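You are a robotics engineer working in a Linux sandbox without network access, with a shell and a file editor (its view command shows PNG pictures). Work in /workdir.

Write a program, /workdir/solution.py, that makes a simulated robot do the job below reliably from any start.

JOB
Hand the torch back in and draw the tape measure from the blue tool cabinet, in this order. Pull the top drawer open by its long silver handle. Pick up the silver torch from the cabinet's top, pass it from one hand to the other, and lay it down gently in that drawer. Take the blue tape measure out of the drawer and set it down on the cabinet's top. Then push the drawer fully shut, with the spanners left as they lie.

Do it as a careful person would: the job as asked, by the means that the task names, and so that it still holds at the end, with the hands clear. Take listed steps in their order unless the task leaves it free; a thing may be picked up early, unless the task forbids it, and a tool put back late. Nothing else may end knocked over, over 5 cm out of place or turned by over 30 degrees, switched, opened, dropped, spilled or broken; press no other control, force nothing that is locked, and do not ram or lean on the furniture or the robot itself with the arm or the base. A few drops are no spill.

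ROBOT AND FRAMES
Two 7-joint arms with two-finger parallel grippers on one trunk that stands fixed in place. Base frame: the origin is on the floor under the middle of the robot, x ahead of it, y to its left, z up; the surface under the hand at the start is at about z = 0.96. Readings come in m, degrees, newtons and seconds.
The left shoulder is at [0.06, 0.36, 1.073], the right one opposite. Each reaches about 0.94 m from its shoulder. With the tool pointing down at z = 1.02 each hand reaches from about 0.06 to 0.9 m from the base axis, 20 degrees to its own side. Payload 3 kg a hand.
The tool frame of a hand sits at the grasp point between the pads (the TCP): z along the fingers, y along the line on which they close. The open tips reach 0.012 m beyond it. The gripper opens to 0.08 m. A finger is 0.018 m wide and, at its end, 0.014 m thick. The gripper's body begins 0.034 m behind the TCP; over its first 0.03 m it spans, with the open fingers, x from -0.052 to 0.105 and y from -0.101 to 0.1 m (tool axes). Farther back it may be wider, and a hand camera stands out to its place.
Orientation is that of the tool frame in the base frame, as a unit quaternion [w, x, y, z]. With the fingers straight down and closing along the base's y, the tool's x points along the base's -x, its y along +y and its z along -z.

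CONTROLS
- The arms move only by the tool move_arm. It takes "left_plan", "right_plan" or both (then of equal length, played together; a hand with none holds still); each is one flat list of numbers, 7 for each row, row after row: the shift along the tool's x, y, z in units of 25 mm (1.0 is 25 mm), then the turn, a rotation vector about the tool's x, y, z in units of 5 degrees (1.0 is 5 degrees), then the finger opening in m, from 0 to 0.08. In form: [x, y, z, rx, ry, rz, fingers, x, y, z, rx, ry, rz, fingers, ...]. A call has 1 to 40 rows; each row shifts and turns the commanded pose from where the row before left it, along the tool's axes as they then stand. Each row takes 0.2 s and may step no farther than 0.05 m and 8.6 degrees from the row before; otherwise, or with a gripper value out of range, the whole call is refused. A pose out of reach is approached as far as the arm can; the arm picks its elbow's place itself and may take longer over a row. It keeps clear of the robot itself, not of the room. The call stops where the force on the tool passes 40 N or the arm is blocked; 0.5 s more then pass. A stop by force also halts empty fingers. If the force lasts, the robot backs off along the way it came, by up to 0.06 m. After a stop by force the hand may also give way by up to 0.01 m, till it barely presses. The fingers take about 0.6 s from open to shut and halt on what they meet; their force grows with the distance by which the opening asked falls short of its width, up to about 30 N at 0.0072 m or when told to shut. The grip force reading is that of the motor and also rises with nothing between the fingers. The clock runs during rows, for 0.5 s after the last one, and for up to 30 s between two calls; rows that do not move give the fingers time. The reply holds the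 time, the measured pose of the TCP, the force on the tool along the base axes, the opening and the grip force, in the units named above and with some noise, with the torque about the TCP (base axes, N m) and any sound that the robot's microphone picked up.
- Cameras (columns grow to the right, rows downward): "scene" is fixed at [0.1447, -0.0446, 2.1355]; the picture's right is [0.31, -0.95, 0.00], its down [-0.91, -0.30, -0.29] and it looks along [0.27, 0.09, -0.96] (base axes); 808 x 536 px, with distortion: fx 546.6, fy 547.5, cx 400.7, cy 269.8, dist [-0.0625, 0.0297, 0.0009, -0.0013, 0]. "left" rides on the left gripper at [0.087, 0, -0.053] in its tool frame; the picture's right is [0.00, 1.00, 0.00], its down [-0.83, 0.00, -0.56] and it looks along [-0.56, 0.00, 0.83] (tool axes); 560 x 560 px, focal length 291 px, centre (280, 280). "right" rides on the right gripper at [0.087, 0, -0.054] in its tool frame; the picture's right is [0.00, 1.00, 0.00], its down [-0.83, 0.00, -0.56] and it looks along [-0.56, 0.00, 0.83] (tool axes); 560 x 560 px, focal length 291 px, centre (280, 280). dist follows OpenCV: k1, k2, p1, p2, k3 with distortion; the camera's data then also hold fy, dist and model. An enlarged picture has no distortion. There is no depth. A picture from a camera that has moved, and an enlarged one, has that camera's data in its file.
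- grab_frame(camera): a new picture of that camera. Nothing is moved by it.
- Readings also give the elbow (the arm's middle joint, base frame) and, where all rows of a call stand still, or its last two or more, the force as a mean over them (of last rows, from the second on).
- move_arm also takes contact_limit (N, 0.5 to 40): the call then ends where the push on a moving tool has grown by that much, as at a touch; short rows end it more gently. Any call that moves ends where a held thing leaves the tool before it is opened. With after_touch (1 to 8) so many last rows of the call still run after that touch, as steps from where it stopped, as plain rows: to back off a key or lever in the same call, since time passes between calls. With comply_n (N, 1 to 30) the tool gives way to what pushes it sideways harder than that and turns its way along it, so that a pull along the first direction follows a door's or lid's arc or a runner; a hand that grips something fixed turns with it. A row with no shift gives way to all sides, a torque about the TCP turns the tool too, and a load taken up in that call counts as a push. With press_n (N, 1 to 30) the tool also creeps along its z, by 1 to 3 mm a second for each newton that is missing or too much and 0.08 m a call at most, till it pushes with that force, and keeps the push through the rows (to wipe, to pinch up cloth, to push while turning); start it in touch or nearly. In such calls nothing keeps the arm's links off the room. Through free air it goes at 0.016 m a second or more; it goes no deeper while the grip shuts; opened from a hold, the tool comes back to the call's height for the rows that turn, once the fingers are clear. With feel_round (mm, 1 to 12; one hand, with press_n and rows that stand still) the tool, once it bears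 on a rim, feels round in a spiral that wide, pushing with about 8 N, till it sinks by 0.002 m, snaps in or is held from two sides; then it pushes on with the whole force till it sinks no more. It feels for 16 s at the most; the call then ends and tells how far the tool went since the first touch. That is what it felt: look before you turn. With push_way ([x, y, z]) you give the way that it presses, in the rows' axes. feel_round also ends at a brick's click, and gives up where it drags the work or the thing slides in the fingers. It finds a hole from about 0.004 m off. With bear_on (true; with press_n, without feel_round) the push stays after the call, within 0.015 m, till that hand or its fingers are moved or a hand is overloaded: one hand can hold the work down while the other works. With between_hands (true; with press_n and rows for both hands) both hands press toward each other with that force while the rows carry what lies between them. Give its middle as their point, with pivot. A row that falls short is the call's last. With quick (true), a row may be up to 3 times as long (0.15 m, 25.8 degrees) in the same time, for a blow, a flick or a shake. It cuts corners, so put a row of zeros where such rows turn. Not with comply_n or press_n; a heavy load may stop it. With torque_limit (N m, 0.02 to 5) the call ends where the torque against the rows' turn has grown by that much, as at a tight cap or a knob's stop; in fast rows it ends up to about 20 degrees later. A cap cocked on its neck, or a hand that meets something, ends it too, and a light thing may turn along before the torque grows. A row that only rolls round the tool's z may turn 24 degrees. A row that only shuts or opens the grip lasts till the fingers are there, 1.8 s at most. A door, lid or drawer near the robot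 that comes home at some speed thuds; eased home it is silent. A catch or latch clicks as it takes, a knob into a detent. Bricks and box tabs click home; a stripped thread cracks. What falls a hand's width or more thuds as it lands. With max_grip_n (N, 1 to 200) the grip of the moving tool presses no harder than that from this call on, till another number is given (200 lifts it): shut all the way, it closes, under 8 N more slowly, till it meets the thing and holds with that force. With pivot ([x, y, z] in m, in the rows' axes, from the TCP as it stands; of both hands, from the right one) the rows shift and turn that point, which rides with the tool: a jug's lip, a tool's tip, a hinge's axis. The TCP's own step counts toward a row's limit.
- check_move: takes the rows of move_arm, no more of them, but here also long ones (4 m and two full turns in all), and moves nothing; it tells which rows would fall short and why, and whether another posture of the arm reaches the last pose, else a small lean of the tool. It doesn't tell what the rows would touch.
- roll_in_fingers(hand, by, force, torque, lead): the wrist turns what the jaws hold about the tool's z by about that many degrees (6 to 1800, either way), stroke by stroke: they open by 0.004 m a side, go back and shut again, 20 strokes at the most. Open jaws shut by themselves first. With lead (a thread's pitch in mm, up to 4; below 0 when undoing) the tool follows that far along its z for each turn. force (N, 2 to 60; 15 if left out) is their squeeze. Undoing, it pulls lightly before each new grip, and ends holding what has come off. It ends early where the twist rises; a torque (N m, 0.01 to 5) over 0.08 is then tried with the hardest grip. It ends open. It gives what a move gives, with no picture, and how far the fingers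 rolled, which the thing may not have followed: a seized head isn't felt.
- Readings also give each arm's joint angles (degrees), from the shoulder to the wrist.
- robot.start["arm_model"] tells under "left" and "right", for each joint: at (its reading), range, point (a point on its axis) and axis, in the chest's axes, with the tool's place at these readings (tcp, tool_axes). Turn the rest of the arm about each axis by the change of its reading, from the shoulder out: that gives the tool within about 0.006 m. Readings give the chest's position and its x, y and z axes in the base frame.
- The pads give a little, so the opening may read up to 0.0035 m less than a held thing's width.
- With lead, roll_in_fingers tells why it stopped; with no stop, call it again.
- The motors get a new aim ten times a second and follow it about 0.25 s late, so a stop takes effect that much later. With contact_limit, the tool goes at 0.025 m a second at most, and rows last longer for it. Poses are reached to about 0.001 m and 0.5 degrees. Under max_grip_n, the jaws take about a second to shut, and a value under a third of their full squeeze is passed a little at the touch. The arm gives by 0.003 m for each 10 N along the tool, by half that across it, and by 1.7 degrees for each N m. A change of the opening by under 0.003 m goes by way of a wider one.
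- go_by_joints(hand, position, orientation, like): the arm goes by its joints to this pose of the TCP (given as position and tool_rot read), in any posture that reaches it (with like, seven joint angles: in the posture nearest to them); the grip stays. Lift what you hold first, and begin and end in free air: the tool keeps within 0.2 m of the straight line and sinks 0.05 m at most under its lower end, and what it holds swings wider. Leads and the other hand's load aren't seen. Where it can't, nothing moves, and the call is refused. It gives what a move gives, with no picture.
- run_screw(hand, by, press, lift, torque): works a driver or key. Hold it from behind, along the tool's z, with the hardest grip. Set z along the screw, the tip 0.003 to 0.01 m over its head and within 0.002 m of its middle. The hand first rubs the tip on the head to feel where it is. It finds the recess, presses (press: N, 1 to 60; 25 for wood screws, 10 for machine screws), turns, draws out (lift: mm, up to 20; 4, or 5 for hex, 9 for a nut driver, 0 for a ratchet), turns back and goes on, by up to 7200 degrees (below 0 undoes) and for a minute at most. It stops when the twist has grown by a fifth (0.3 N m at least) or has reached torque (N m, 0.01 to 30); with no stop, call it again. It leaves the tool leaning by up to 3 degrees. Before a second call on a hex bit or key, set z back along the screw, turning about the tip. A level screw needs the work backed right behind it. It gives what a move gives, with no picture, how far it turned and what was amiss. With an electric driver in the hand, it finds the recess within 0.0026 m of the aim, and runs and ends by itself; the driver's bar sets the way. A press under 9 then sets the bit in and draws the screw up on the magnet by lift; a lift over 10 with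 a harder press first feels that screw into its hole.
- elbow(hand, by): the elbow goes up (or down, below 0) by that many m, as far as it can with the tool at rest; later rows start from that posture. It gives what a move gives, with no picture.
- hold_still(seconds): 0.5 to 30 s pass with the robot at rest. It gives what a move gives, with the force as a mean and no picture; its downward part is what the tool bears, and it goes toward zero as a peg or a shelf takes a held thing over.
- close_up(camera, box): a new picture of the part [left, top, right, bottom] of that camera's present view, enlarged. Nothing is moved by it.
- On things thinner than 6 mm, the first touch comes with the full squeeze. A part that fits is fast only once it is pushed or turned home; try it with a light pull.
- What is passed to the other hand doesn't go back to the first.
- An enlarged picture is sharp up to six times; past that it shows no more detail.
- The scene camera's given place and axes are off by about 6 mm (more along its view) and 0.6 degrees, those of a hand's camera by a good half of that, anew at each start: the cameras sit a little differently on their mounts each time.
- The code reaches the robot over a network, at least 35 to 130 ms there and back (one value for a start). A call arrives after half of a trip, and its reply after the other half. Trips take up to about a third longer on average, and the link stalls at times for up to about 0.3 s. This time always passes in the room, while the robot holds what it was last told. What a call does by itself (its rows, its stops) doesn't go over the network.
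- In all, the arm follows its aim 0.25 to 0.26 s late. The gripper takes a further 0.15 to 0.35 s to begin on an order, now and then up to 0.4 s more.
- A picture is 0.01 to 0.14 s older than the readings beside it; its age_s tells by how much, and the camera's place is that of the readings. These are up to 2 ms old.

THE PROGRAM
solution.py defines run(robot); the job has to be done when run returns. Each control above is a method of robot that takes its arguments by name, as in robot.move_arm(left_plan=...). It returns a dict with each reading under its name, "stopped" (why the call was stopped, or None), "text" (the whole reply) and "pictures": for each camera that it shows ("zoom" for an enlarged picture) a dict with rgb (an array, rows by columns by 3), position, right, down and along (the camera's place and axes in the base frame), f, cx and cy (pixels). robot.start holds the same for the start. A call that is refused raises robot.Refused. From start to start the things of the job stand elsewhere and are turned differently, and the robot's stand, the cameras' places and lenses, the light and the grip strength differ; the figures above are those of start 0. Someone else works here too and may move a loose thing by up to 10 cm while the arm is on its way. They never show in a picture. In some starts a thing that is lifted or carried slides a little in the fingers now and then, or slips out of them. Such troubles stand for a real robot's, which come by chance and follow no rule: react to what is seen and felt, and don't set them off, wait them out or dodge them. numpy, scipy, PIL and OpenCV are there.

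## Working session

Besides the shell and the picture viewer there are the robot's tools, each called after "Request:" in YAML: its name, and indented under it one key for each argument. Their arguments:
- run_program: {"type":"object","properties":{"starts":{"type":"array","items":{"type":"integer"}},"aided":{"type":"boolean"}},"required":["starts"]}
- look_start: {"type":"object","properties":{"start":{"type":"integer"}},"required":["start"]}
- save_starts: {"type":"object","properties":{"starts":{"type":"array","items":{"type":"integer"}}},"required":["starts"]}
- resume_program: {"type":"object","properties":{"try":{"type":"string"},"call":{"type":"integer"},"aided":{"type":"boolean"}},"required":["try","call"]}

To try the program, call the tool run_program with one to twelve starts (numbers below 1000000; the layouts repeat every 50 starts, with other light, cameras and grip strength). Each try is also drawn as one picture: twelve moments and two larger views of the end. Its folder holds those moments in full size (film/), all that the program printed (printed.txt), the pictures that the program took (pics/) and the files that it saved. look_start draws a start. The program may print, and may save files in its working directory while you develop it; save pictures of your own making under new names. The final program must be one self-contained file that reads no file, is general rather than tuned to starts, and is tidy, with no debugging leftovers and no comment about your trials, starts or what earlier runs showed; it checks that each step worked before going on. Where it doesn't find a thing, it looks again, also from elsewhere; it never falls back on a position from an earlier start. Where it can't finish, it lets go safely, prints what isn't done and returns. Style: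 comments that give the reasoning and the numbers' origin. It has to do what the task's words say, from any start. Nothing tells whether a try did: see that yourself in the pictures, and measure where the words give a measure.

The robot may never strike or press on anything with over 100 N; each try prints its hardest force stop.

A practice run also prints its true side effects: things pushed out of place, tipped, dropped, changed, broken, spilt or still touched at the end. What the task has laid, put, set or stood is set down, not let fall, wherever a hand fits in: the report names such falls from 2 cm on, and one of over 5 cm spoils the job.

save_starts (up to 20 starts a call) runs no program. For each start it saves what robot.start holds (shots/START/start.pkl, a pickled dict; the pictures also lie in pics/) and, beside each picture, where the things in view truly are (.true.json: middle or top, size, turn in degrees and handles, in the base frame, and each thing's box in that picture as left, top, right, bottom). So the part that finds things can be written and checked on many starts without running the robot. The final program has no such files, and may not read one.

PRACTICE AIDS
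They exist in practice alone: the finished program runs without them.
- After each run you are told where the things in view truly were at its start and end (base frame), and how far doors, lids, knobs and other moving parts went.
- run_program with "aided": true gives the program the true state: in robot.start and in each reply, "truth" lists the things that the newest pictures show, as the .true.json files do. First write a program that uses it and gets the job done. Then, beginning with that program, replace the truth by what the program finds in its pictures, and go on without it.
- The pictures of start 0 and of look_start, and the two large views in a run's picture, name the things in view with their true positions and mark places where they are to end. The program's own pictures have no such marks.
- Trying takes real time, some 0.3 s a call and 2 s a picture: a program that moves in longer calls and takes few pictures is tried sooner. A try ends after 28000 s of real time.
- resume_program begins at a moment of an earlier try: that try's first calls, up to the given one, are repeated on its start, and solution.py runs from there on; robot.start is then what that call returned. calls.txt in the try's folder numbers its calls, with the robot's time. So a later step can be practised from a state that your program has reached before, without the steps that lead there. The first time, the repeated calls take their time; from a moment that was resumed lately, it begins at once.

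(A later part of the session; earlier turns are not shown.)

Request:
run_program:
  starts: [39140,10984,57065,73916,7410,58797,7111,64367,22082,51837,70691,55443]
  aided: true

```text
start 39140: the program ran to its end; ended at 247 s after 124 calls; force stops 0; side effects: none; picture: runs/045_start39140/film.png
truly, at the start (base frame, m): top tool cabinet drawer middle [0.621, 0.01, 0.872], slid to 0.0 (shut 0.0, open 0.375); torch middle [0.663, 0.066, 0.982], turned -160.0 degrees; tool cabinet top top [0.72, 0.01, 0.96], turned -90.0 degrees; oil can middle [0.62, -0.138, 1.053], turned -80.0 degrees; measuring jug middle [0.85, -0.23, 1.032], turned -60.0 degrees
truly, at the end (base frame, m): top tool cabinet drawer middle [0.621, 0.01, 0.872], slid to -0.0 (shut 0.0, open 0.375); torch middle [0.697, 0.106, 0.872], turned 7.0 degrees; tape measure middle [0.666, 0.037, 0.993], turned 39.0 degrees; tool cabinet top top [0.72, 0.01, 0.96], turned -90.0 degrees; polisher switch middle [0.515, -0.67, 0.933], turned to 0.0 degrees (shut 0.0, open 90.0)
truly, parts that move: top tool cabinet drawer slides from 0 (shut) to 375 (open) mm: 0 at the start, 0 to 329.5 on the way, -0 at the end; polisher switch turns from 0 (shut) to 90 (open) degrees: 0 at the start, 0 to 0 on the way, 0 at the end

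start 10984: the program ran to its end; ended at 449 s after 232 calls; force stops 0; side effects: none; picture: runs/045_start10984/film.png
truly, at the start (base frame, m): top tool cabinet drawer middle [0.621, 0.01, 0.872], slid to 0.0 (shut 0.0, open 0.375); torch middle [0.687, 0.297, 0.982], turned 18.0 degrees; tool cabinet top top [0.72, 0.01, 0.96], turned -90.0 degrees; oil can middle [0.598, -0.18, 1.053], turned -80.0 degrees; measuring jug middle [0.85, -0.23, 1.032], turned -60.0 degrees
truly, at the end (base frame, m): top tool cabinet drawer middle [0.621, 0.01, 0.872], slid to -0.0 (shut 0.0, open 0.375); torch middle [0.629, 0.093, 0.868], turned -176.0 degrees; tape measure middle [0.674, 0.021, 0.993], turned -17.0 degrees; tool cabinet top top [0.72, 0.01, 0.96], turned -90.0 degrees; polisher switch middle [0.515, -0.67, 0.933], turned to 0.0 degrees (shut 0.0, open 90.0)
truly, parts that move: top tool cabinet drawer slides from 0 (shut) to 375 (open) mm: 0 at the start, 0 to 337.5 on the way, -0 at the end; vice screw bar turns from 0 (shut) to 200 (open) degrees: 0 at the start, 0 to 0 on the way, 0 at the end; vice jaw slides from 0 (shut) to 80 (open) mm: 0 at the start, 0 to 0 on the way, 0 at the end; polisher switch turns from 0 (shut) to 90 (open) degrees: 0 at the start, 0 to 0 on the way, 0 at the end

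start 57065: the program ran to its end; ended at 242 s after 124 calls; force stops 0; side effects: none; picture: runs/045_start57065/film.png
truly, at the start (base frame, m): top tool cabinet drawer middle [0.621, -0.04, 0.872], slid to 0.0 (shut 0.0, open 0.375); torch middle [0.873, 0.17, 0.982], turned 115.0 degrees; tool cabinet top top [0.72, -0.04, 0.96], turned -90.0 degrees; oil can middle [0.67, -0.23, 1.053], turned -80.0 degrees; measuring jug middle [0.85, -0.28, 1.032], turned -60.0 degrees
truly, at the end (base frame, m): top tool cabinet drawer middle [0.621, -0.04, 0.872], slid to -0.0 (shut 0.0, open 0.375); torch middle [0.627, 0.063, 0.87], turned -178.0 degrees; tape measure middle [0.674, -0.039, 0.993], turned 65.0 degrees; tool cabinet top top [0.72, -0.04, 0.96], turned -90.0 degrees; polisher switch middle [0.515, -0.72, 0.933], turned to 0.0 degrees (shut 0.0, open 90.0)
truly, parts that move: top tool cabinet drawer slides from 0 (shut) to 375 (open) mm: 0 at the start, 0 to 306.3 on the way, -0 at the end; vice screw bar turns from 0 (shut) to 200 (open) degrees: 0 at the start, 0 to 0 on the way, 0 at the end; vice jaw slides from 0 (shut) to 80 (open) mm: 0 at the start, 0 to 0 on the way, 0 at the end; polisher switch turns from 0 (shut) to 90 (open) degrees: 0 at the start, 0 to 0 on the way, 0 at the end

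start 73916: the program ran to its end; ended at 277 s after 140 calls; force stops 0; side effects: none; picture: runs/045_start73916/film.png
truly, at the start (base frame, m): top tool cabinet drawer middle [0.621, 0.06, 0.872], slid to 0.0 (shut 0.0, open 0.375); torch middle [0.664, 0.2, 0.982], turned -144.0 degrees; tool cabinet top top [0.72, 0.06, 0.96], turned -90.0 degrees; oil can middle [0.62, -0.076, 1.053], turned -80.0 degrees
truly, at the end (base frame, m): top tool cabinet drawer middle [0.621, 0.06, 0.872], slid to 0.0 (shut 0.0, open 0.375); torch middle [0.675, 0.156, 0.872], turned 5.0 degrees; tape measure middle [0.674, 0.118, 0.993], turned -131.0 degrees; tool cabinet top top [0.72, 0.06, 0.96], turned -90.0 degrees; polisher switch middle [0.515, -0.62, 0.933], turned to 0.0 degrees (shut 0.0, open 90.0)
truly, parts that move: top tool cabinet drawer slides from 0 (shut) to 375 (open) mm: 0 at the start, 0 to 301.4 on the way, 0 at the end; polisher switch turns from 0 (shut) to 90 (open) degrees: 0 at the start, 0 to 0 on the way, 0 at the end; vice screw bar turns from 0 (shut) to 200 (open) degrees: 0 at the start, 0 to 0 on the way, 0 at the end

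start 7410: the program ran to its end; ended at 316 s after 180 calls; force stops 0; side effects: none; picture: runs/045_start7410/film.png
truly, at the start (base frame, m): top tool cabinet drawer middle [0.571, -0.04, 0.872], slid to 0.0 (shut 0.0, open 0.375); torch middle [0.669, 0.054, 0.982], turned -93.0 degrees; tool cabinet top top [0.67, -0.04, 0.96], turned -90.0 degrees; oil can middle [0.57, -0.285, 1.053], turned -80.0 degrees; measuring jug middle [0.8, -0.28, 1.032], turned -60.0 degrees
truly, at the end (base frame, m): top tool cabinet drawer middle [0.571, -0.04, 0.872], slid to -0.0 (shut 0.0, open 0.375); torch middle [0.626, 0.053, 0.874], turned -167.0 degrees; tape measure middle [0.624, -0.042, 0.993], turned 150.0 degrees; tool cabinet top top [0.67, -0.04, 0.96], turned -90.0 degrees; polisher switch middle [0.465, -0.72, 0.933], turned to 0.0 degrees (shut 0.0, open 90.0)
truly, parts that move: top tool cabinet drawer slides from 0 (shut) to 375 (open) mm: 0 at the start, 0 to 257.5 on the way, -0 at the end; polisher mop turns from 0 (shut) to 360 (open) degrees: 0 at the start, 0 to 0 on the way, 0 at the end; polisher switch turns from 0 (shut) to 90 (open) degrees: 0 at the start, 0 to 0 on the way, 0 at the end

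start 58797: the program ran to its end; ended at 237 s after 120 calls; force stops 0; side effects: none; picture: runs/045_start58797/film.png
truly, at the start (base frame, m): top tool cabinet drawer middle [0.621, 0.01, 0.872], slid to 0.0 (shut 0.0, open 0.375); torch middle [0.661, 0.082, 0.982], turned 78.0 degrees; tool cabinet top top [0.72, 0.01, 0.96], turned -90.0 degrees; oil can middle [0.579, -0.18, 1.053], turned -80.0 degrees
truly, at the end (base frame, m): top tool cabinet drawer middle [0.621, 0.01, 0.872], slid to -0.0 (shut 0.0, open 0.375); torch middle [0.63, 0.097, 0.872], turned -175.0 degrees; tape measure middle [0.677, 0.012, 0.993], turned -145.0 degrees; tool cabinet top top [0.72, 0.01, 0.96], turned -90.0 degrees; polisher switch middle [0.515, -0.67, 0.933], turned to 0.0 degrees (shut 0.0, open 90.0)
truly, parts that move: top tool cabinet drawer slides from 0 (shut) to 375 (open) mm: 0 at the start, 0 to 328.8 on the way, -0 at the end; vice screw bar turns from 0 (shut) to 200 (open) degrees: 0 at the start, 0 to 0 on the way, 0 at the end; polisher switch turns from 0 (shut) to 90 (open) degrees: 0 at the start, 0 to 0 on the way, 0 at the end

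start 7111: the program ran to its end; ended at 241 s after 124 calls; force stops 0; side effects: none; picture: runs/045_start7111/film.png
truly, at the start (base frame, m): top tool cabinet drawer middle [0.571, 0.01, 0.872], slid to 0.0 (shut 0.0, open 0.375); torch middle [0.537, 0.186, 0.982], turned 43.0 degrees; tool cabinet top top [0.67, 0.01, 0.96], turned -90.0 degrees; oil can middle [0.614, -0.18, 1.053], turned -80.0 degrees; measuring jug middle [0.8, -0.23, 1.032], turned -60.0 degrees
truly, at the end (base frame, m): top tool cabinet drawer middle [0.571, 0.01, 0.872], slid to -0.0 (shut 0.0, open 0.375); torch middle [0.615, 0.098, 0.872], turned 20.0 degrees; tape measure middle [0.625, 0.011, 0.993], turned -158.0 degrees; tool cabinet top top [0.67, 0.01, 0.96], turned -90.0 degrees; polisher switch middle [0.465, -0.67, 0.933], turned to 0.0 degrees (shut 0.0, open 90.0)
truly, parts that move: top tool cabinet drawer slides from 0 (shut) to 375 (open) mm: 0 at the start, 0 to 275.4 on the way, -0 at the end; second tool cabinet drawer slides from 0 (shut) to 375 (open) mm: 0 at the start, 0 to 0 on the way, 0 at the end; third tool cabinet drawer slides from 0 (shut) to 375 (open) mm: 0 at the start, 0 to 0 on the way, 0 at the end; fourth tool cabinet drawer slides from 0 (shut) to 375 (open) mm: 0 at the start, 0 to 0 on the way, 0 at the end; polisher switch turns from 0 (shut) to 90 (open) degrees: 0 at the start, 0 to 0 on the way, 0 at the end

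start 64367: the program ran to its end; ended at 274 s after 143 calls; force stops 0; side effects: none; picture: runs/045_start64367/film.png
truly, at the start (base frame, m): top tool cabinet drawer middle [0.571, -0.04, 0.872], slid to 0.0 (shut 0.0, open 0.375); torch middle [0.586, 0.09, 0.982], turned 35.0 degrees; tool cabinet top top [0.67, -0.04, 0.96], turned -90.0 degrees; oil can middle [0.57, -0.278, 1.053], turned -80.0 degrees; measuring jug middle [0.8, -0.28, 1.032], turned -60.0 degrees
truly, at the end (base frame, m): top tool cabinet drawer middle [0.571, -0.04, 0.872], slid to -0.0 (shut 0.0, open 0.375); torch middle [0.618, -0.139, 0.872], turned -8.0 degrees; tape measure middle [0.626, -0.043, 0.993], turned -112.0 degrees; tool cabinet top top [0.67, -0.04, 0.96], turned -90.0 degrees; polisher switch middle [0.465, -0.72, 0.933], turned to 0.0 degrees (shut 0.0, open 90.0)
truly, parts that move: top tool cabinet drawer slides from 0 (shut) to 375 (open) mm: 0 at the start, 0 to 259 on the way, -0 at the end; second tool cabinet drawer slides from 0 (shut) to 375 (open) mm: 0 at the start, 0 to 0 on the way, 0 at the end; vice screw bar turns from 0 (shut) to 200 (open) degrees: 0 at the start, 0 to 0 on the way, 0 at the end; vice jaw slides from 0 (shut) to 80 (open) mm: 0 at the start, 0 to 0 on the way, 0 at the end; polisher switch turns from 0 (shut) to 90 (open) degrees: 0 at the start, 0 to 0 on the way, 0 at the end

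start 22082: the program ran to its end; ended at 378 s after 198 calls; force stops 0; side effects: none; picture: runs/045_start22082/film.png
truly, at the start (base frame, m): top tool cabinet drawer middle [0.671, 0.06, 0.872], slid to 0.0 (shut 0.0, open 0.375); torch middle [0.712, 0.194, 0.982], turned 26.0 degrees; tool cabinet top top [0.77, 0.06, 0.96], turned -90.0 degrees; oil can middle [0.633, -0.13, 1.053], turned -80.0 degrees; measuring jug middle [0.9, -0.18, 1.032], turned -60.0 degrees
truly, at the end (base frame, m): top tool cabinet drawer middle [0.671, 0.06, 0.872], slid to -0.0 (shut 0.0, open 0.375); torch middle [0.766, -0.042, 0.872], turned -1.0 degrees; tape measure middle [0.681, 0.08, 0.993], turned -140.0 degrees; tool cabinet top top [0.77, 0.06, 0.96], turned -90.0 degrees; polisher switch middle [0.565, -0.62, 0.933], turned to 0.0 degrees (shut 0.0, open 90.0)
truly, parts that move: top tool cabinet drawer slides from 0 (shut) to 375 (open) mm: 0 at the start, 0 to 351.6 on the way, -0 at the end; second tool cabinet drawer slides from 0 (shut) to 375 (open) mm: 0 at the start, 0 to 0 on the way, 0 at the end; third tool cabinet drawer slides from 0 (shut) to 375 (open) mm: 0 at the start, 0 to 0 on the way, 0 at the end; fourth tool cabinet drawer slides from 0 (shut) to 375 (open) mm: 0 at the start, 0 to 0 on the way, 0 at the end; polisher switch turns from 0 (shut) to 90 (open) degrees: 0 at the start, 0 to 0 on the way, 0 at the end

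start 51837: the program ran to its end; ended at 249 s after 123 calls; force stops 0; side effects: none; picture: runs/045_start51837/film.png
truly, at the start (base frame, m): top tool cabinet drawer middle [0.621, 0.06, 0.872], slid to 0.0 (shut 0.0, open 0.375); torch middle [0.656, -0.03, 0.982], turned -24.0 degrees; tool cabinet top top [0.72, 0.06, 0.96], turned -90.0 degrees; oil can middle [0.62, -0.201, 1.053], turned -80.0 degrees; measuring jug middle [0.85, -0.18, 1.032], turned -60.0 degrees
truly, at the end (base frame, m): top tool cabinet drawer middle [0.621, 0.06, 0.872], slid to 0.0 (shut 0.0, open 0.375); torch middle [0.681, -0.05, 0.87], turned -4.0 degrees; tape measure middle [0.675, 0.056, 0.993], turned -172.0 degrees; tool cabinet top top [0.72, 0.06, 0.96], turned -90.0 degrees; polisher switch middle [0.515, -0.62, 0.933], turned to 0.0 degrees (shut 0.0, open 90.0)
truly, parts that move: top tool cabinet drawer slides from 0 (shut) to 375 (open) mm: 0 at the start, 0 to 306.1 on the way, 0 at the end; polisher switch turns from 0 (shut) to 90 (open) degrees: 0 at the start, 0 to 0 on the way, 0 at the end

start 70691: the program ran to its end; ended at 315 s after 147 calls; force stops 0; side effects: none; picture: runs/045_start70691/film.png
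truly, at the start (base frame, m): top tool cabinet drawer middle [0.621, -0.09, 0.872], slid to 0.0 (shut 0.0, open 0.375); torch middle [0.653, 0.166, 0.982], turned 138.0 degrees; tool cabinet top top [0.72, -0.09, 0.96], turned -90.0 degrees; oil can middle [0.551, -0.28, 1.053], turned -80.0 degrees; measuring jug middle [0.85, -0.33, 1.032], turned -60.0 degrees
truly, at the end (base frame, m): top tool cabinet drawer middle [0.621, -0.09, 0.872], slid to 0.0 (shut 0.0, open 0.375); torch middle [0.626, 0.003, 0.872], turned 178.0 degrees; tape measure middle [0.677, -0.09, 0.993], turned 87.0 degrees; tool cabinet top top [0.72, -0.09, 0.96], turned -90.0 degrees; polisher switch middle [0.515, -0.77, 0.933], turned to 0.0 degrees (shut 0.0, open 90.0)
truly, parts that move: top tool cabinet drawer slides from 0 (shut) to 375 (open) mm: 0 at the start, 0 to 331.2 on the way, 0 at the end; polisher switch turns from 0 (shut) to 90 (open) degrees: 0 at the start, 0 to 0 on the way, 0 at the end; second tool cabinet drawer slides from 0 (shut) to 375 (open) mm: 0 at the start, 0 to 0 on the way, 0 at the end; third tool cabinet drawer slides from 0 (shut) to 375 (open) mm: 0 at the start, 0 to 0 on the way, 0 at the end; fourth tool cabinet drawer slides from 0 (shut) to 375 (open) mm: 0 at the start, 0 to 0 on the way, 0 at the end; vice screw bar turns from 0 (shut) to 200 (open) degrees: 0 at the start, 0 to 0 on the way, 0 at the end; vice jaw slides from 0 (shut) to 80 (open) mm: 0 at the start, 0 to 0 on the way, 0 at the end

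start 55443: the program ran to its end; ended at 239 s after 120 calls; force stops 0; side effects: none; picture: runs/045_start55443/film.png
truly, at the start (base frame, m): top tool cabinet drawer middle [0.621, -0.04, 0.872], slid to 0.0 (shut 0.0, open 0.375); torch middle [0.636, 0.131, 0.982], turned -176.0 degrees; tool cabinet top top [0.72, -0.04, 0.96], turned -90.0 degrees; oil can middle [0.649, -0.23, 1.053], turned -80.0 degrees; measuring jug middle [0.85, -0.28, 1.032], turned -60.0 degrees
truly, at the end (base frame, m): top tool cabinet drawer middle [0.621, -0.04, 0.872], slid to -0.0 (shut 0.0, open 0.375); torch middle [0.624, 0.054, 0.872], turned 179.0 degrees; tape measure middle [0.671, -0.03, 0.993], turned 37.0 degrees; tool cabinet top top [0.72, -0.04, 0.96], turned -90.0 degrees; polisher switch middle [0.515, -0.72, 0.933], turned to 0.0 degrees (shut 0.0, open 90.0)
truly, parts that move: top tool cabinet drawer slides from 0 (shut) to 375 (open) mm: 0 at the start, 0 to 305.9 on the way, -0 at the end; second tool cabinet drawer slides from 0 (shut) to 375 (open) mm: 0 at the start, 0 to 0 on the way, 0 at the end; third tool cabinet drawer slides from 0 (shut) to 375 (open) mm: 0 at the start, 0 to 0 on the way, 0 at the end; fourth tool cabinet drawer slides from 0 (shut) to 375 (open) mm: 0 at the start, 0 to 0 on the way, 0 at the end; polisher switch turns from 0 (shut) to 90 (open) degrees: 0 at the start, 0 to 0 on the way, 0 at the end
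```

```bash
cd /workdir; dev/sm 45 | grep -v '^   open' | cut -c1-150
```

```text
== 045_start7111
== 045_start7410
   #54 SLIP R [0.245 0.133 1.028]
   #98 SLIP L [-0.006 0.501 1.255]
== 045_start10984
   #64 SLIP L [0.162 0.182 1.041]
   #87 SLIP L [0.139 0.176 1.045]
   #108 SLIP L [0.161 0.184 1.06]
== 045_start22082
   #58 SLIP L [0.135 0.181 1.038]
   #100 SLIP R [-0.154 -0.093 0.904]
   #147 SLIP R [-0.063 0.036 1.121]
   #192 t365 R n16 [-0.032 -0.144 0.916] [0. -90. 90.] w0.0238 F [-2.0, -3.0, 0.5] T20 STOP16: touch
   cab [1.19 3.03 0.03] elbow-wall 0.32 wall 265
== 045_start39140
== 045_start51837
== 045_start55443
== 045_start57065
== 045_start58797
== 045_start64367
== 045_start70691
   #23 t48 R n10 [-0.334 -0.003 0.916] [0. -90. 90.] w0.0237 F [-3.0, 0.5, -4.1] T10 STOP10: touch
   #99 t210 L n10 [-0.364 0.198 0.916] [0. -90. -90.] w0.0239 F [-0.3, -0.8, -1.4] T10 STOP10: touch
   cab [-0.03 1.63 -0.07] elbow-wall 0.13 wall 247
== 045_start73916
   cab [3.09 2.44 -0.11] elbow-wall 0.37 wall 200
```

```bash
cd /workdir; dev/lg 7410 '#8[0-9] ' 165 | grep -v 'inhand' | head -44
```

```text
#80 t139 L n2 [0.23 0.199 0.989] [1. -2. -168.] w0.0429 F [0.7, 0.1, -1.4] q [3 20 18 105 -9 54 -143] 
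#81 t141 L n8 [0.228 0.199 1.06] [1. -3. -168.] w0.0429 F [0.3, 0.0, -1.8] q [2 16 19 101 -7 62 -144] 
>> pass_torch ['left'] wall 136
#83 t145 L n12 [0.192 0.175 1.049] [-18. 1. -104.] w0.0429 F [0.2, -0.4, -2.2] q [2 10 17 111 17 55 -95] 
#84 t148 L n12 [0.152 0.149 1.035] [-38. 5. -35.] w0.0429 F [-0.1, 0.6, -1.5] q [1 8 16 119 45 55 -45] 
#85 t150 L n6 [0.135 0.138 1.029] [-46. 6. -6.] w0.0429 F [0.3, 0.0, -3.1] q [1 7 15 122 55 57 -23] 
#87 t154 R n12 [0.02 -0.338 1.299] [14. -0. 50.] w0.0797 F [0.2, -0.2, 0.1] q [-34 -27 17 111 22 99 -67] 
#88 t157 R n12 [0.141 -0.082 1.3] [30. -1. 128.] w0.0797 F [0.2, 1.2, -0.5] q [-14 -4 27 95 32 82 -117] 
#89 t160 R n12 [0.213 0.065 1.132] [40. -1. 174.] w0.0797 F [0.4, 0.4, 1.4] q [-7 21 39 96 28 50 -161] 
#90 t160 R n1 [0.214 0.065 1.097] [40. -1. 174.] w0.0797 F [0.8, -0.2, -0.6] q [-7 23 39 99 28 46 -163] 
>> measure_torch ['left'] wall 149
<< slid False [0.193 0.129 1.026 172.83 2.044] true [0.193 0.125 1.025 168.968 98.]
#93 t165 R n18 [0.216 0.123 1.027] [40. -1. 173.] w0.0797 F [-0.2, -0.7, 0.5] q [1 33 37 96 24 37 -160] T5 
#94 t167 R n3 [0.216 0.123 1.027] [40. -1. 173.] w0.0286 F [0.0, 0.3, 0.0] q [1 33 37 96 24 37 -160] 
#95 t169 L n3 [0.135 0.138 1.029] [-46. 6. -6.] w0.0799 F [-0.2, -0.9, -0.3] q [1 7 15 122 55 57 -23] 
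#96 t171 L n6 [0.146 0.203 1.092] [-46. 6. -6.] w0.0799 F [-0.3, 0.2, -0.6] q [-3 2 11 119 50 69 -21] 
#98 t174 L n12 [-0.006 0.501 1.255] [-10. 1. 6.] w0.0799 F [-0.2, -0.5, -0.3] q [-18 -28 -2 119 8 93 -13] STOP12: the held thing left the tool
>> after_drop [] wall 157
RES PRINT Looking again: the torch slipped out of the right hand.
>> leave ['right'] wall 157
#99 t177 R n10 [0.216 0.124 1.097] [40. -1. 173.] w0.0202 F [0.1, -0.3, -0.9] q [0 28 38 92 23 45 -155] 
>> look_for ['torch', 'right'] wall 158
#101 t179 L n6 [-0.048 0.584 1.301] [-0. -0. 9.] w0.0799 F [-1.2, -0.3, -0.1] q [-22 -30 -5 114 -2 96 -18] 
#103 t182 R n12 [0.162 0.079 1.197] [26. -2. 103.] w0.0801 F [-0.1, -0.4, -0.3] q [7 11 27 93 18 62 -76] 
#104 t185 R n12 [0.104 0.031 1.307] [12. -3. 27.] w0.0801 F [-0.5, 0.1, -0.6] q [12 3 23 83 7 85 7] 
#105 t187 R n4 [0.088 0.02 1.334] [9. -3. 8.] w0.0801 F [0.3, 0.1, 0.7] q [12 3 22 78 4 92 27] 
#108 t189 R n8 [0.09 -0.138 1.333] [6. -3. 5.] w0.0801 F [-0.4, -0.9, -0.2] q [5 -10 13 92 7 93 12] 
 find_torch [0.201 0.185 0.979 175.803] q0.88 true [0.203 0.184 0.982 174.968 0.] 2.1s
 note torch q0.88
>> reach_for ['torch', ('right',)] wall 166
#111 t194 R n12 [0.132 0.119 1.116] [1. 2. -2.] w0.0801 F [-0.1, 0.3, 0.2] q [21 23 24 82 -7 77 47] 
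#112 t196 R n4 [0.14 0.19 1.055] [0. 3. -4.] w0.0801 F [-0.6, -0.1, 0.1] q [29 38 22 68 -12 78 54] 
<< grasp right cost 0.01 [0.143 0.189 0.986 0.181 2.461 -4.198] open 0.080 w 0.044 firm True
>> look_again ['right', 'torch'] wall 168
 find_torch [0.148 0.131 0.979 178.902] q0.86 true [0.148 0.131 0.982 178.968 0.] 1.3s
 note torch q0.86
<< now [0.148 0.131 0.979 178.902] true [0.148 0.131 0.982 178.968 0.]
>> reach_for ['torch', ('right',)] wall 170
#117 t199 R n6 [0.089 0.131 1.058] [0. 3. -1.] w0.0801 F [-0.2, -0.2, -0.5] q [22 21 25 94 -7 69 49] 
<< grasp right cost 0.01 [0.09 0.132 0.986 0.047 2.474 -1.098] open 0.080 w 0.044 firm True
>> look_again ['right', 'torch'] wall 172
<< now [0.148 0.132 0.979 179.313] true [0.148 0.131 0.982 178.968 0.]
#120 t201 R n5 [0.09 0.133 1.036] [0. 3. -1.] w0.0801 F [0.2, 0.3, 0.2] q [23 22 24 95 -8 66 50] T6 
>> look_again ['right', 'torch'] wall 173
```

Request:
run_program:
  starts: [44779,80558,33150,48673,60970,95562,47446,38025,31672,26449,82330,19439]
  aided: true

```text
start 44779: the program ran to its end; ended at 332 s after 153 calls; force stops 0; side effects: none; picture: runs/046_start44779/film.png
truly, at the start (base frame, m): top tool cabinet drawer middle [0.671, 0.01, 0.872], slid to 0.0 (shut 0.0, open 0.375); torch middle [0.672, 0.154, 0.982], turned 86.0 degrees; tool cabinet top top [0.77, 0.01, 0.96], turned -90.0 degrees; oil can middle [0.67, -0.225, 1.053], turned -80.0 degrees; measuring jug middle [0.9, -0.23, 1.032], turned -60.0 degrees
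truly, at the end (base frame, m): top tool cabinet drawer middle [0.671, 0.01, 0.872], slid to -0.0 (shut 0.0, open 0.375); torch middle [0.676, 0.099, 0.872], turned -179.0 degrees; tape measure middle [0.729, 0.005, 0.993], turned 160.0 degrees; tool cabinet top top [0.77, 0.01, 0.96], turned -90.0 degrees; polisher switch middle [0.565, -0.67, 0.933], turned to 0.0 degrees (shut 0.0, open 90.0)
truly, parts that move: top tool cabinet drawer slides from 0 (shut) to 375 (open) mm: 0 at the start, 0 to 368.7 on the way, -0 at the end; vice screw bar turns from 0 (shut) to 200 (open) degrees: 0 at the start, 0 to 0 on the way, 0 at the end; polisher switch turns from 0 (shut) to 90 (open) degrees: 0 at the start, 0 to 0 on the way, 0 at the end

start 80558: the program ran to its end; ended at 275 s after 131 calls; force stops 0; side effects: none; picture: runs/046_start80558/film.png
truly, at the start (base frame, m): top tool cabinet drawer middle [0.571, 0.06, 0.872], slid to -0.0 (shut 0.0, open 0.375); torch middle [0.764, 0.035, 0.982], turned -119.0 degrees; tool cabinet top top [0.67, 0.06, 0.96], turned -90.0 degrees; oil can middle [0.57, -0.178, 1.053], turned -80.0 degrees; measuring jug middle [0.8, -0.18, 1.032], turned -60.0 degrees
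truly, at the end (base frame, m): top tool cabinet drawer middle [0.571, 0.06, 0.872], slid to 0.0 (shut 0.0, open 0.375); torch middle [0.619, 0.15, 0.872], turned 21.0 degrees; tape measure middle [0.623, 0.056, 0.993], turned 59.0 degrees; tool cabinet top top [0.67, 0.06, 0.96], turned -90.0 degrees; polisher switch middle [0.465, -0.62, 0.933], turned to 0.0 degrees (shut 0.0, open 90.0)
truly, parts that move: top tool cabinet drawer slides from 0 (shut) to 375 (open) mm: -0 at the start, -0 to 257.4 on the way, 0 at the end; polisher switch turns from 0 (shut) to 90 (open) degrees: 0 at the start, 0 to 0 on the way, 0 at the end

start 33150: the program ran to its end; ended at 375 s after 190 calls; force stops 0; side effects: none; picture: runs/046_start33150/film.png
truly, at the start (base frame, m): top tool cabinet drawer middle [0.571, 0.01, 0.872], slid to 0.0 (shut 0.0, open 0.375); torch middle [0.739, 0.178, 0.982], turned -106.0 degrees; tool cabinet top top [0.67, 0.01, 0.96], turned -90.0 degrees; oil can middle [0.57, -0.23, 1.053], turned -80.0 degrees; measuring jug middle [0.8, -0.23, 1.032], turned -60.0 degrees
truly, at the end (base frame, m): top tool cabinet drawer middle [0.571, 0.01, 0.872], slid to 0.0 (shut 0.0, open 0.375); torch middle [0.616, 0.102, 0.872], turned 15.0 degrees; tape measure middle [0.625, 0.007, 0.993], turned 65.0 degrees; tool cabinet top top [0.67, 0.01, 0.96], turned -90.0 degrees; polisher switch middle [0.465, -0.67, 0.933], turned to 0.0 degrees (shut 0.0, open 90.0)
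truly, parts that move: top tool cabinet drawer slides from 0 (shut) to 375 (open) mm: 0 at the start, 0 to 288.2 on the way, 0 at the end; polisher switch turns from 0 (shut) to 90 (open) degrees: 0 at the start, 0 to 0 on the way, 0 at the end; second tool cabinet drawer slides from 0 (shut) to 375 (open) mm: 0 at the start, 0 to 0 on the way, 0 at the end; third tool cabinet drawer slides from 0 (shut) to 375 (open) mm: 0 at the start, 0 to 0 on the way, 0 at the end; fourth tool cabinet drawer slides from 0 (shut) to 375 (open) mm: 0 at the start, 0 to 0 on the way, 0 at the end; vice screw bar turns from 0 (shut) to 200 (open) degrees: 0 at the start, 0 to 0 on the way, 0 at the end; vice jaw slides from 0 (shut) to 80 (open) mm: 0 at the start, 0 to 0 on the way, 0 at the end

start 48673: the program ran to its end; ended at 242 s after 126 calls; force stops 0; side effects: none; picture: runs/046_start48673/film.png
truly, at the start (base frame, m): top tool cabinet drawer middle [0.571, -0.04, 0.872], slid to 0.0 (shut 0.0, open 0.375); torch middle [0.731, 0.157, 0.982], turned 168.0 degrees; tool cabinet top top [0.67, -0.04, 0.96], turned -90.0 degrees; oil can middle [0.501, -0.23, 1.053], turned -80.0 degrees; measuring jug middle [0.8, -0.28, 1.032], turned -60.0 degrees
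truly, at the end (base frame, m): top tool cabinet drawer middle [0.571, -0.04, 0.872], slid to -0.0 (shut 0.0, open 0.375); torch middle [0.616, 0.066, 0.872], turned 11.0 degrees; tape measure middle [0.627, -0.039, 0.993], turned -165.0 degrees; tool cabinet top top [0.67, -0.04, 0.96], turned -90.0 degrees; polisher switch middle [0.465, -0.72, 0.933], turned to 0.0 degrees (shut 0.0, open 90.0)
truly, parts that move: top tool cabinet drawer slides from 0 (shut) to 375 (open) mm: 0 at the start, 0 to 259.7 on the way, -0 at the end; vice screw bar turns from 0 (shut) to 200 (open) degrees: 0 at the start, 0 to 0 on the way, 0 at the end; vice jaw slides from 0 (shut) to 80 (open) mm: 0 at the start, 0 to 0 on the way, 0 at the end; polisher switch turns from 0 (shut) to 90 (open) degrees: 0 at the start, 0 to 0 on the way, 0 at the end

start 60970: the program ran to its end; ended at 243 s after 124 calls; force stops 0; side effects: none; picture: runs/046_start60970/film.png
truly, at the start (base frame, m): top tool cabinet drawer middle [0.621, -0.04, 0.872], slid to 0.0 (shut 0.0, open 0.375); torch middle [0.603, 0.101, 0.982], turned 46.0 degrees; tool cabinet top top [0.72, -0.04, 0.96], turned -90.0 degrees; oil can middle [0.62, -0.19, 1.053], turned -80.0 degrees; measuring jug middle [0.85, -0.28, 1.032], turned -60.0 degrees
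truly, at the end (base frame, m): top tool cabinet drawer middle [0.621, -0.04, 0.872], slid to -0.0 (shut 0.0, open 0.375); torch middle [0.671, 0.064, 0.872], turned 12.0 degrees; tape measure middle [0.672, -0.024, 0.993], turned -146.0 degrees; tool cabinet top top [0.72, -0.04, 0.96], turned -90.0 degrees; polisher switch middle [0.515, -0.72, 0.933], turned to 0.0 degrees (shut 0.0, open 90.0)
truly, parts that move: top tool cabinet drawer slides from 0 (shut) to 375 (open) mm: 0 at the start, 0 to 296 on the way, -0 at the end; polisher switch turns from 0 (shut) to 90 (open) degrees: 0 at the start, 0 to 0 on the way, 0 at the end; vice screw bar turns from 0 (shut) to 200 (open) degrees: 0 at the start, 0 to 0 on the way, 0 at the end

start 95562: the program ran to its end; ended at 246 s after 124 calls; force stops 0; side effects: none; picture: runs/046_start95562/film.png
truly, at the start (base frame, m): top tool cabinet drawer middle [0.671, 0.06, 0.872], slid to 0.0 (shut 0.0, open 0.375); torch middle [0.737, 0.165, 0.982], turned 156.0 degrees; tool cabinet top top [0.77, 0.06, 0.96], turned -90.0 degrees; oil can middle [0.72, -0.13, 1.053], turned -80.0 degrees; measuring jug middle [0.9, -0.18, 1.032], turned -60.0 degrees
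truly, at the end (base frame, m): top tool cabinet drawer middle [0.671, 0.06, 0.872], slid to -0.0 (shut 0.0, open 0.375); torch middle [0.746, 0.154, 0.872], turned 5.0 degrees; tape measure middle [0.721, 0.053, 0.993], turned 58.0 degrees; tool cabinet top top [0.77, 0.06, 0.96], turned -90.0 degrees; polisher switch middle [0.565, -0.62, 0.933], turned to 0.0 degrees (shut 0.0, open 90.0)
truly, parts that move: top tool cabinet drawer slides from 0 (shut) to 375 (open) mm: 0 at the start, 0 to 353 on the way, -0 at the end; polisher switch turns from 0 (shut) to 90 (open) degrees: 0 at the start, 0 to 0 on the way, 0 at the end

start 47446: the program ran to its end; ended at 588 s after 293 calls; force stops 0; side effects: none; picture: runs/046_start47446/film.png
truly, at the start (base frame, m): top tool cabinet drawer middle [0.671, -0.04, 0.872], slid to 0.0 (shut 0.0, open 0.375); torch middle [0.651, 0.207, 0.982], turned 111.0 degrees; tool cabinet top top [0.77, -0.04, 0.96], turned -90.0 degrees; oil can middle [0.67, -0.171, 1.053], turned -80.0 degrees
truly, at the end (base frame, m): top tool cabinet drawer middle [0.326, -0.04, 0.872], slid to 0.3449 (shut 0.0, open 0.375); torch middle [0.334, 0.047, 0.874], turned -177.0 degrees; top tool cabinet drawer inside top [0.416, -0.04, 0.852], turned -90.0 degrees; tape measure middle [0.677, 0.005, 0.993], turned -22.0 degrees; tool cabinet top top [0.77, -0.04, 0.96], turned -90.0 degrees; oil can middle [0.67, -0.171, 1.053], turned -80.0 degrees; second tool cabinet drawer middle [0.671, -0.04, 0.779], slid to 0.0 (shut 0.0, open 0.375); spanner middle [0.424, -0.04, 0.856], turned 0.0 degrees; spanner middle [0.413, 0.127, 0.856], turned -3.0 degrees; measuring jug middle [0.9, -0.28, 1.032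], turned -60.0 degrees; spanner middle [0.416, -0.207, 0.856], turned 0.0 degrees; third tool cabinet drawer middle [0.671, -0.04, 0.685], slid to 0.0 (shut 0.0, open 0.375)
truly, parts that move: top tool cabinet drawer slides from 0 (shut) to 375 (open) mm: 0 at the start, 0 to 356 on the way, 344.9 at the end; polisher switch turns from 0 (shut) to 90 (open) degrees: 0 at the start, 0 to 0 on the way, 0 at the end; second tool cabinet drawer slides from 0 (shut) to 375 (open) mm: 0 at the start, 0 to 0 on the way, 0 at the end; third tool cabinet drawer slides from 0 (shut) to 375 (open) mm: 0 at the start, 0 to 0 on the way, 0 at the end; fourth tool cabinet drawer slides from 0 (shut) to 375 (open) mm: 0 at the start, 0 to 0 on the way, 0 at the end; vice screw bar turns from 0 (shut) to 200 (open) degrees: 0 at the start, 0 to 0 on the way, 0 at the end; vice jaw slides from 0 (shut) to 80 (open) mm: 0 at the start, 0 to 0 on the way, 0 at the end

start 38025: the program ran to its end; ended at 240 s after 120 calls; force stops 0; side effects: none; picture: runs/046_start38025/film.png
truly, at the start (base frame, m): top tool cabinet drawer middle [0.571, 0.01, 0.872], slid to 0.0 (shut 0.0, open 0.375); torch middle [0.592, 0.175, 0.982], turned -44.0 degrees; tool cabinet top top [0.67, 0.01, 0.96], turned -90.0 degrees; oil can middle [0.537, -0.18, 1.053], turned -80.0 degrees; measuring jug middle [0.8, -0.23, 1.032], turned -60.0 degrees
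truly, at the end (base frame, m): top tool cabinet drawer middle [0.571, 0.01, 0.872], slid to 0.0 (shut 0.0, open 0.375); torch middle [0.614, 0.092, 0.871], turned 11.0 degrees; tape measure middle [0.622, 0.012, 0.993], turned -23.0 degrees; tool cabinet top top [0.67, 0.01, 0.96], turned -90.0 degrees; polisher switch middle [0.465, -0.67, 0.933], turned to 0.0 degrees (shut 0.0, open 90.0)
truly, parts that move: top tool cabinet drawer slides from 0 (shut) to 375 (open) mm: 0 at the start, 0 to 274.1 on the way, 0 at the end; polisher switch turns from 0 (shut) to 90 (open) degrees: 0 at the start, 0 to 0 on the way, 0 at the end; vice screw bar turns from 0 (shut) to 200 (open) degrees: 0 at the start, 0 to 0 on the way, 0 at the end; vice jaw slides from 0 (shut) to 80 (open) mm: 0 at the start, 0 to 0 on the way, 0 at the end

start 31672: the program ran to its end; ended at 251 s after 122 calls; force stops 0; side effects: none; picture: runs/046_start31672/film.png
truly, at the start (base frame, m): top tool cabinet drawer middle [0.621, -0.04, 0.872], slid to 0.0 (shut 0.0, open 0.375); torch middle [0.796, 0.055, 0.982], turned -118.0 degrees; tool cabinet top top [0.72, -0.04, 0.96], turned -90.0 degrees; oil can middle [0.671, -0.23, 1.053], turned -80.0 degrees
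truly, at the end (base frame, m): top tool cabinet drawer middle [0.621, -0.04, 0.872], slid to -0.0 (shut 0.0, open 0.375); torch middle [0.627, 0.049, 0.872], turned -179.0 degrees; tape measure middle [0.673, -0.04, 0.993], turned 56.0 degrees; tool cabinet top top [0.72, -0.04, 0.96], turned -90.0 degrees; polisher switch middle [0.515, -0.72, 0.933], turned to 0.0 degrees (shut 0.0, open 90.0)
truly, parts that move: top tool cabinet drawer slides from 0 (shut) to 375 (open) mm: 0 at the start, 0 to 306.3 on the way, -0 at the end; vice screw bar turns from 0 (shut) to 200 (open) degrees: 0 at the start, 0 to 0 on the way, 0 at the end; vice jaw slides from 0 (shut) to 80 (open) mm: 0 at the start, 0 to 0 on the way, 0 at the end; polisher switch turns from 0 (shut) to 90 (open) degrees: 0 at the start, 0 to 0 on the way, 0 at the end

start 26449: the program ran to its end; ended at 253 s after 126 calls; force stops 0; side effects: none; picture: runs/046_start26449/film.png
truly, at the start (base frame, m): top tool cabinet drawer middle [0.671, 0.01, 0.872], slid to 0.0 (shut 0.0, open 0.375); torch middle [0.868, 0.133, 0.982], turned 72.0 degrees; tool cabinet top top [0.77, 0.01, 0.96], turned -90.0 degrees; oil can middle [0.727, -0.18, 1.053], turned -80.0 degrees; measuring jug middle [0.9, -0.23, 1.032], turned -60.0 degrees
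truly, at the end (base frame, m): top tool cabinet drawer middle [0.671, 0.01, 0.872], slid to -0.0 (shut 0.0, open 0.375); torch middle [0.693, 0.105, 0.87], turned -178.0 degrees; tape measure middle [0.717, 0.021, 0.993], turned -132.0 degrees; tool cabinet top top [0.77, 0.01, 0.96], turned -90.0 degrees; polisher switch middle [0.565, -0.67, 0.933], turned to 0.0 degrees (shut 0.0, open 90.0)
truly, parts that move: top tool cabinet drawer slides from 0 (shut) to 375 (open) mm: 0 at the start, 0 to 369.4 on the way, -0 at the end; vice screw bar turns from 0 (shut) to 200 (open) degrees: 0 at the start, 0 to 0 on the way, 0 at the end; vice jaw slides from 0 (shut) to 80 (open) mm: 0 at the start, 0 to 0 on the way, 0 at the end; polisher switch turns from 0 (shut) to 90 (open) degrees: 0 at the start, 0 to 0 on the way, 0 at the end

start 82330: the program ran to its end; ended at 262 s after 136 calls; force stops 0; side effects: none; picture: runs/046_start82330/film.png
truly, at the start (base frame, m): top tool cabinet drawer middle [0.517, -0.22, 0.872], slid to 0.0 (shut 0.0, open 0.375); torch middle [0.824, -0.123, 0.982], turned -23.0 degrees; tool cabinet top top [0.587, -0.29, 0.96], turned -135.0 degrees; measuring jug middle [0.509, -0.551, 1.032], turned -105.0 degrees; oil can middle [0.429, -0.401, 1.053], turned -125.0 degrees
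truly, at the end (base frame, m): top tool cabinet drawer middle [0.517, -0.22, 0.872], slid to 0.0 (shut 0.0, open 0.375); torch middle [0.581, -0.162, 0.869], turned -42.0 degrees; tape measure middle [0.555, -0.258, 0.993], turned -85.0 degrees; tool cabinet top top [0.587, -0.29, 0.96], turned -135.0 degrees; measuring jug middle [0.509, -0.551, 1.032], turned -105.0 degrees; oil can middle [0.429, -0.401, 1.053], turned -125.0 degrees
truly, parts that move: top tool cabinet drawer slides from 0 (shut) to 375 (open) mm: 0 at the start, 0 to 369.5 on the way, 0 at the end; second tool cabinet drawer slides from 0 (shut) to 375 (open) mm: 0 at the start, 0 to 0 on the way, 0 at the end; third tool cabinet drawer slides from 0 (shut) to 375 (open) mm: 0 at the start, 0 to 0 on the way, 0 at the end; fourth tool cabinet drawer slides from 0 (shut) to 375 (open) mm: 0 at the start, 0 to 0 on the way, 0 at the end; vice jaw slides from 0 (shut) to 80 (open) mm: 0 at the start, 0 to 0 on the way, 0 at the end; vice screw bar turns from 0 (shut) to 200 (open) degrees: 0 at the start, 0 to 0 on the way, 0 at the end

start 19439: the program ran to its end; ended at 296 s after 135 calls; force stops 0; side effects: none; picture: runs/046_start19439/film.png
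truly, at the start (base frame, m): top tool cabinet drawer middle [0.721, 0.11, 0.872], slid to 0.0 (shut 0.0, open 0.375); torch middle [0.911, 0.309, 0.982], turned -110.0 degrees; tool cabinet top top [0.82, 0.11, 0.96], turned -90.0 degrees; oil can middle [0.661, -0.08, 1.053], turned -80.0 degrees; measuring jug middle [0.95, -0.13, 1.032], turned -60.0 degrees
truly, at the end (base frame, m): top tool cabinet drawer middle [0.721, 0.11, 0.872], slid to 0.0 (shut 0.0, open 0.375); torch middle [0.735, 0.02, 0.872], turned -176.0 degrees; tape measure middle [0.773, 0.112, 0.993], turned 105.0 degrees; tool cabinet top top [0.82, 0.11, 0.96], turned -90.0 degrees; polisher switch middle [0.615, -0.57, 0.933], turned to 0.0 degrees (shut 0.0, open 90.0)
truly, parts that move: top tool cabinet drawer slides from 0 (shut) to 375 (open) mm: 0 at the start, 0 to 370.1 on the way, 0 at the end; second tool cabinet drawer slides from 0 (shut) to 375 (open) mm: 0 at the start, 0 to 0 on the way, 0 at the end; third tool cabinet drawer slides from 0 (shut) to 375 (open) mm: 0 at the start, 0 to 0 on the way, 0 at the end; fourth tool cabinet drawer slides from 0 (shut) to 375 (open) mm: 0 at the start, 0 to 0 on the way, 0 at the end; polisher switch turns from 0 (shut) to 90 (open) degrees: 0 at the start, 0 to 0 on the way, 0 at the end
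```

```bash
cd /workdir; dev/sm 46 | grep -v '^   open' | cut -c1-150
```

```text
== 046_start19439
== 046_start26449
== 046_start31672
== 046_start33150
   #84 t173 R n36 [-0.132 0.088 0.888] [1. -6. 12.] w0.0281 F [0.0, 0.5, -2.5] T4 STOP36: touch
   #85 t175 R n12 [-0.131 0.087 0.886] [1. -6. 12.] w0.0281 F [-1.0, 0.3, -1.1] T5 STOP5: touch
   #141 inhand [-58.8 -1.4 48.2] yaw 0.2 tilt 2 M [0.01,
   #143 SLIP R [0.177 0.004 1.069]
   cab [-0.01 3.41 -0.17] elbow-wall 0.36 wall 279
== 046_start38025
   #114 t229 R n16 [-0.033 -0.122 0.916] [0. -90. 90.] w0.0238 F [-1.6, 1.3, 0.2] T20 STOP16: touch
== 046_start44779
== 046_start47446
   #55 SLIP L [0.107 0.15 1.06]
   #113 SLIP R [-0.016 -0.233 0.901]
   #114 inhand [89.7 -2.9 224.6] yaw 36.8 tilt 1 M [-0.0
   #163 t323 R n15 [0.015 -0.217 0.892] [-46. -55. 152.] w0.0718 F [-0.2, -0.7, -0.4] T6 STOP15: touch
   #166 t328 R n17 [0.013 -0.216 0.893] [-47. -54. 152.] w0.0331 F [-3.9, 1.4, 0.5] T8 STOP3: touch
   #183 t366 L n11 [-0.025 -0.202 0.931] [-40. -53. 175.] w0.0722 F [-0.5, -0.4, 0.4] T6 STOP8: the arm was blocked (forearm on something outside)
   #184 >> look_for ['tape', 'right'] wall 254
   #227 inhand [-18. -2.7 11.8] yaw 141.0 tilt 4 M [0.04
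   #232 t492 R n24 [0.145 0.02 1.02] [-32. -62. 153.] w0.0319 F [0.4, -0.7, -1.2] T4 STOP20: touch
   #233 t493 R n15 [0.145 0.021 1.02] [-32. -62. 153.] w0.0318 F [0.0, 0.2, -2.5] T5 STOP3: touch
   #239 t504 R n24 [0.134 0.026 1.02] [-32. -62. 152.] w0.0318 F [-0.1, -0.7, 0.2] T4 STOP18: touch
   #240 t505 R n15 [0.134 0.026 1.02] [-32. -62. 152.] w0.0318 F [0.0, 0.2, 1.3] T5 STOP3: touch
   #246 t515 R n24 [0.132 0.026 1.02] [-32. -62. 152.] w0.0318 F [-0.9, -0.1, 0.4] T4 STOP18: touch
   #247 t516 R n15 [0.132 0.026 1.02] [-32. -62. 152.] w0.0318 F [0.6, -0.6, 0.4] T5 STOP3: touch
   #253 t526 R n24 [0.136 0.025 1.02] [-32. -62. 152.] w0.0318 F [0.2, -0.2, 0.4] T4 STOP18: touch
   #254 t527 R n15 [0.135 0.025 1.02] [-32. -62. 152.] w0.0318 F [-0.4, 0.4, 0.4] T5 STOP3: touch
   #260 t537 R n24 [0.136 0.024 1.02] [-32. -62. 152.] w0.0318 F [0.1, -1.3, -0.9] T4 STOP18: touch
   #261 t538 R n15 [0.136 0.024 1.02] [-32. -62. 152.] w0.0318 F [1.0, 0.2, 0.9] T5 STOP3: touch
   PRINT Stopped: the tape could not be set down. Not done: set the tape measure on the top; shut the drawer.
   #267 t548 R n24 [0.136 0.027 1.02] [-32. -62. 152.] w0.0318 F [0.5, -0.8, -0.5] T4 STOP19: touch
   #268 t549 R n15 [0.136 0.027 1.02] [-32. -62. 152.] w0.0318 F [1.0, -0.2, 0.9] T5 STOP4: touch
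   #274 t559 R n24 [0.135 0.025 1.02] [-33. -62. 152.] w0.0318 F [0.3, 0.4, 0.2] T4 STOP18: touch
   #275 t560 R n15 [0.135 0.025 1.02] [-33. -62. 152.] w0.0318 F [-0.4, 0.5, 1.0] T5 STOP2: touch
   #281 t570 R n24 [0.136 0.025 1.02] [-32. -62. 152.] w0.0318 F [-0.2, -0.5, 0.0] T4 STOP19: touch
   #282 t572 R n15 [0.136 0.025 1.02] [-32. -62. 152.] w0.0318 F [-0.5, 0.7, 1.1] T5 STOP3: touch
   #288 t581 R n24 [0.131 0.028 1.02] [-33. -62. 152.] w0.0318 F [-0.1, -0.2, 0.4] T4 STOP17: touch
   #289 t583 R n15 [0.131 0.028 1.02] [-32. -62. 152.] w0.0318 F [-0.9, -0.1, 0.3] T5 STOP4: touch
   #293 inhand [-69.7 -15.8 33.1] yaw -172.7 tilt 1 M [0
   cab [1.33 -3.02 0.01] elbow-wall 0.19 wall 403
== 046_start48673
== 046_start60970
   #23 t46 R n10 [-0.329 -0.062 0.916] [0. -90. 90.] w0.0238 F [-2.9, 2.7, -2.7] T10 STOP9: touch
   #72 inhand [-1.2 -2.7 1.] yaw 4.2 tilt 77 M [-0.06, 
== 046_start80558
== 046_start82330
   #76 inhand [4.6 -3.5 22.6] yaw -7.4 tilt 82 M [0.06,
   #80 inhand [0.3 -2.9 5.8] yaw -2.9 tilt 90 M [0.13, 
   #112 REFUSED go_by_joints it found no way there; nothing moved
   #112 REFUSED go_by_joints it found no way there; nothing moved
   #112 REFUSED go_by_joints it found no way there; nothing moved
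   #112 REFUSED go_by_joints it found no way there; nothing moved
   #112 REFUSED go_by_joints it found no way there; nothing moved
   #112 REFUSED go_by_joints it found no way there; nothing moved
   #112 REFUSED go_by_joints it found no way there; nothing moved
   #112 REFUSED go_by_joints it found no way there; nothing moved
== 046_start95562
```

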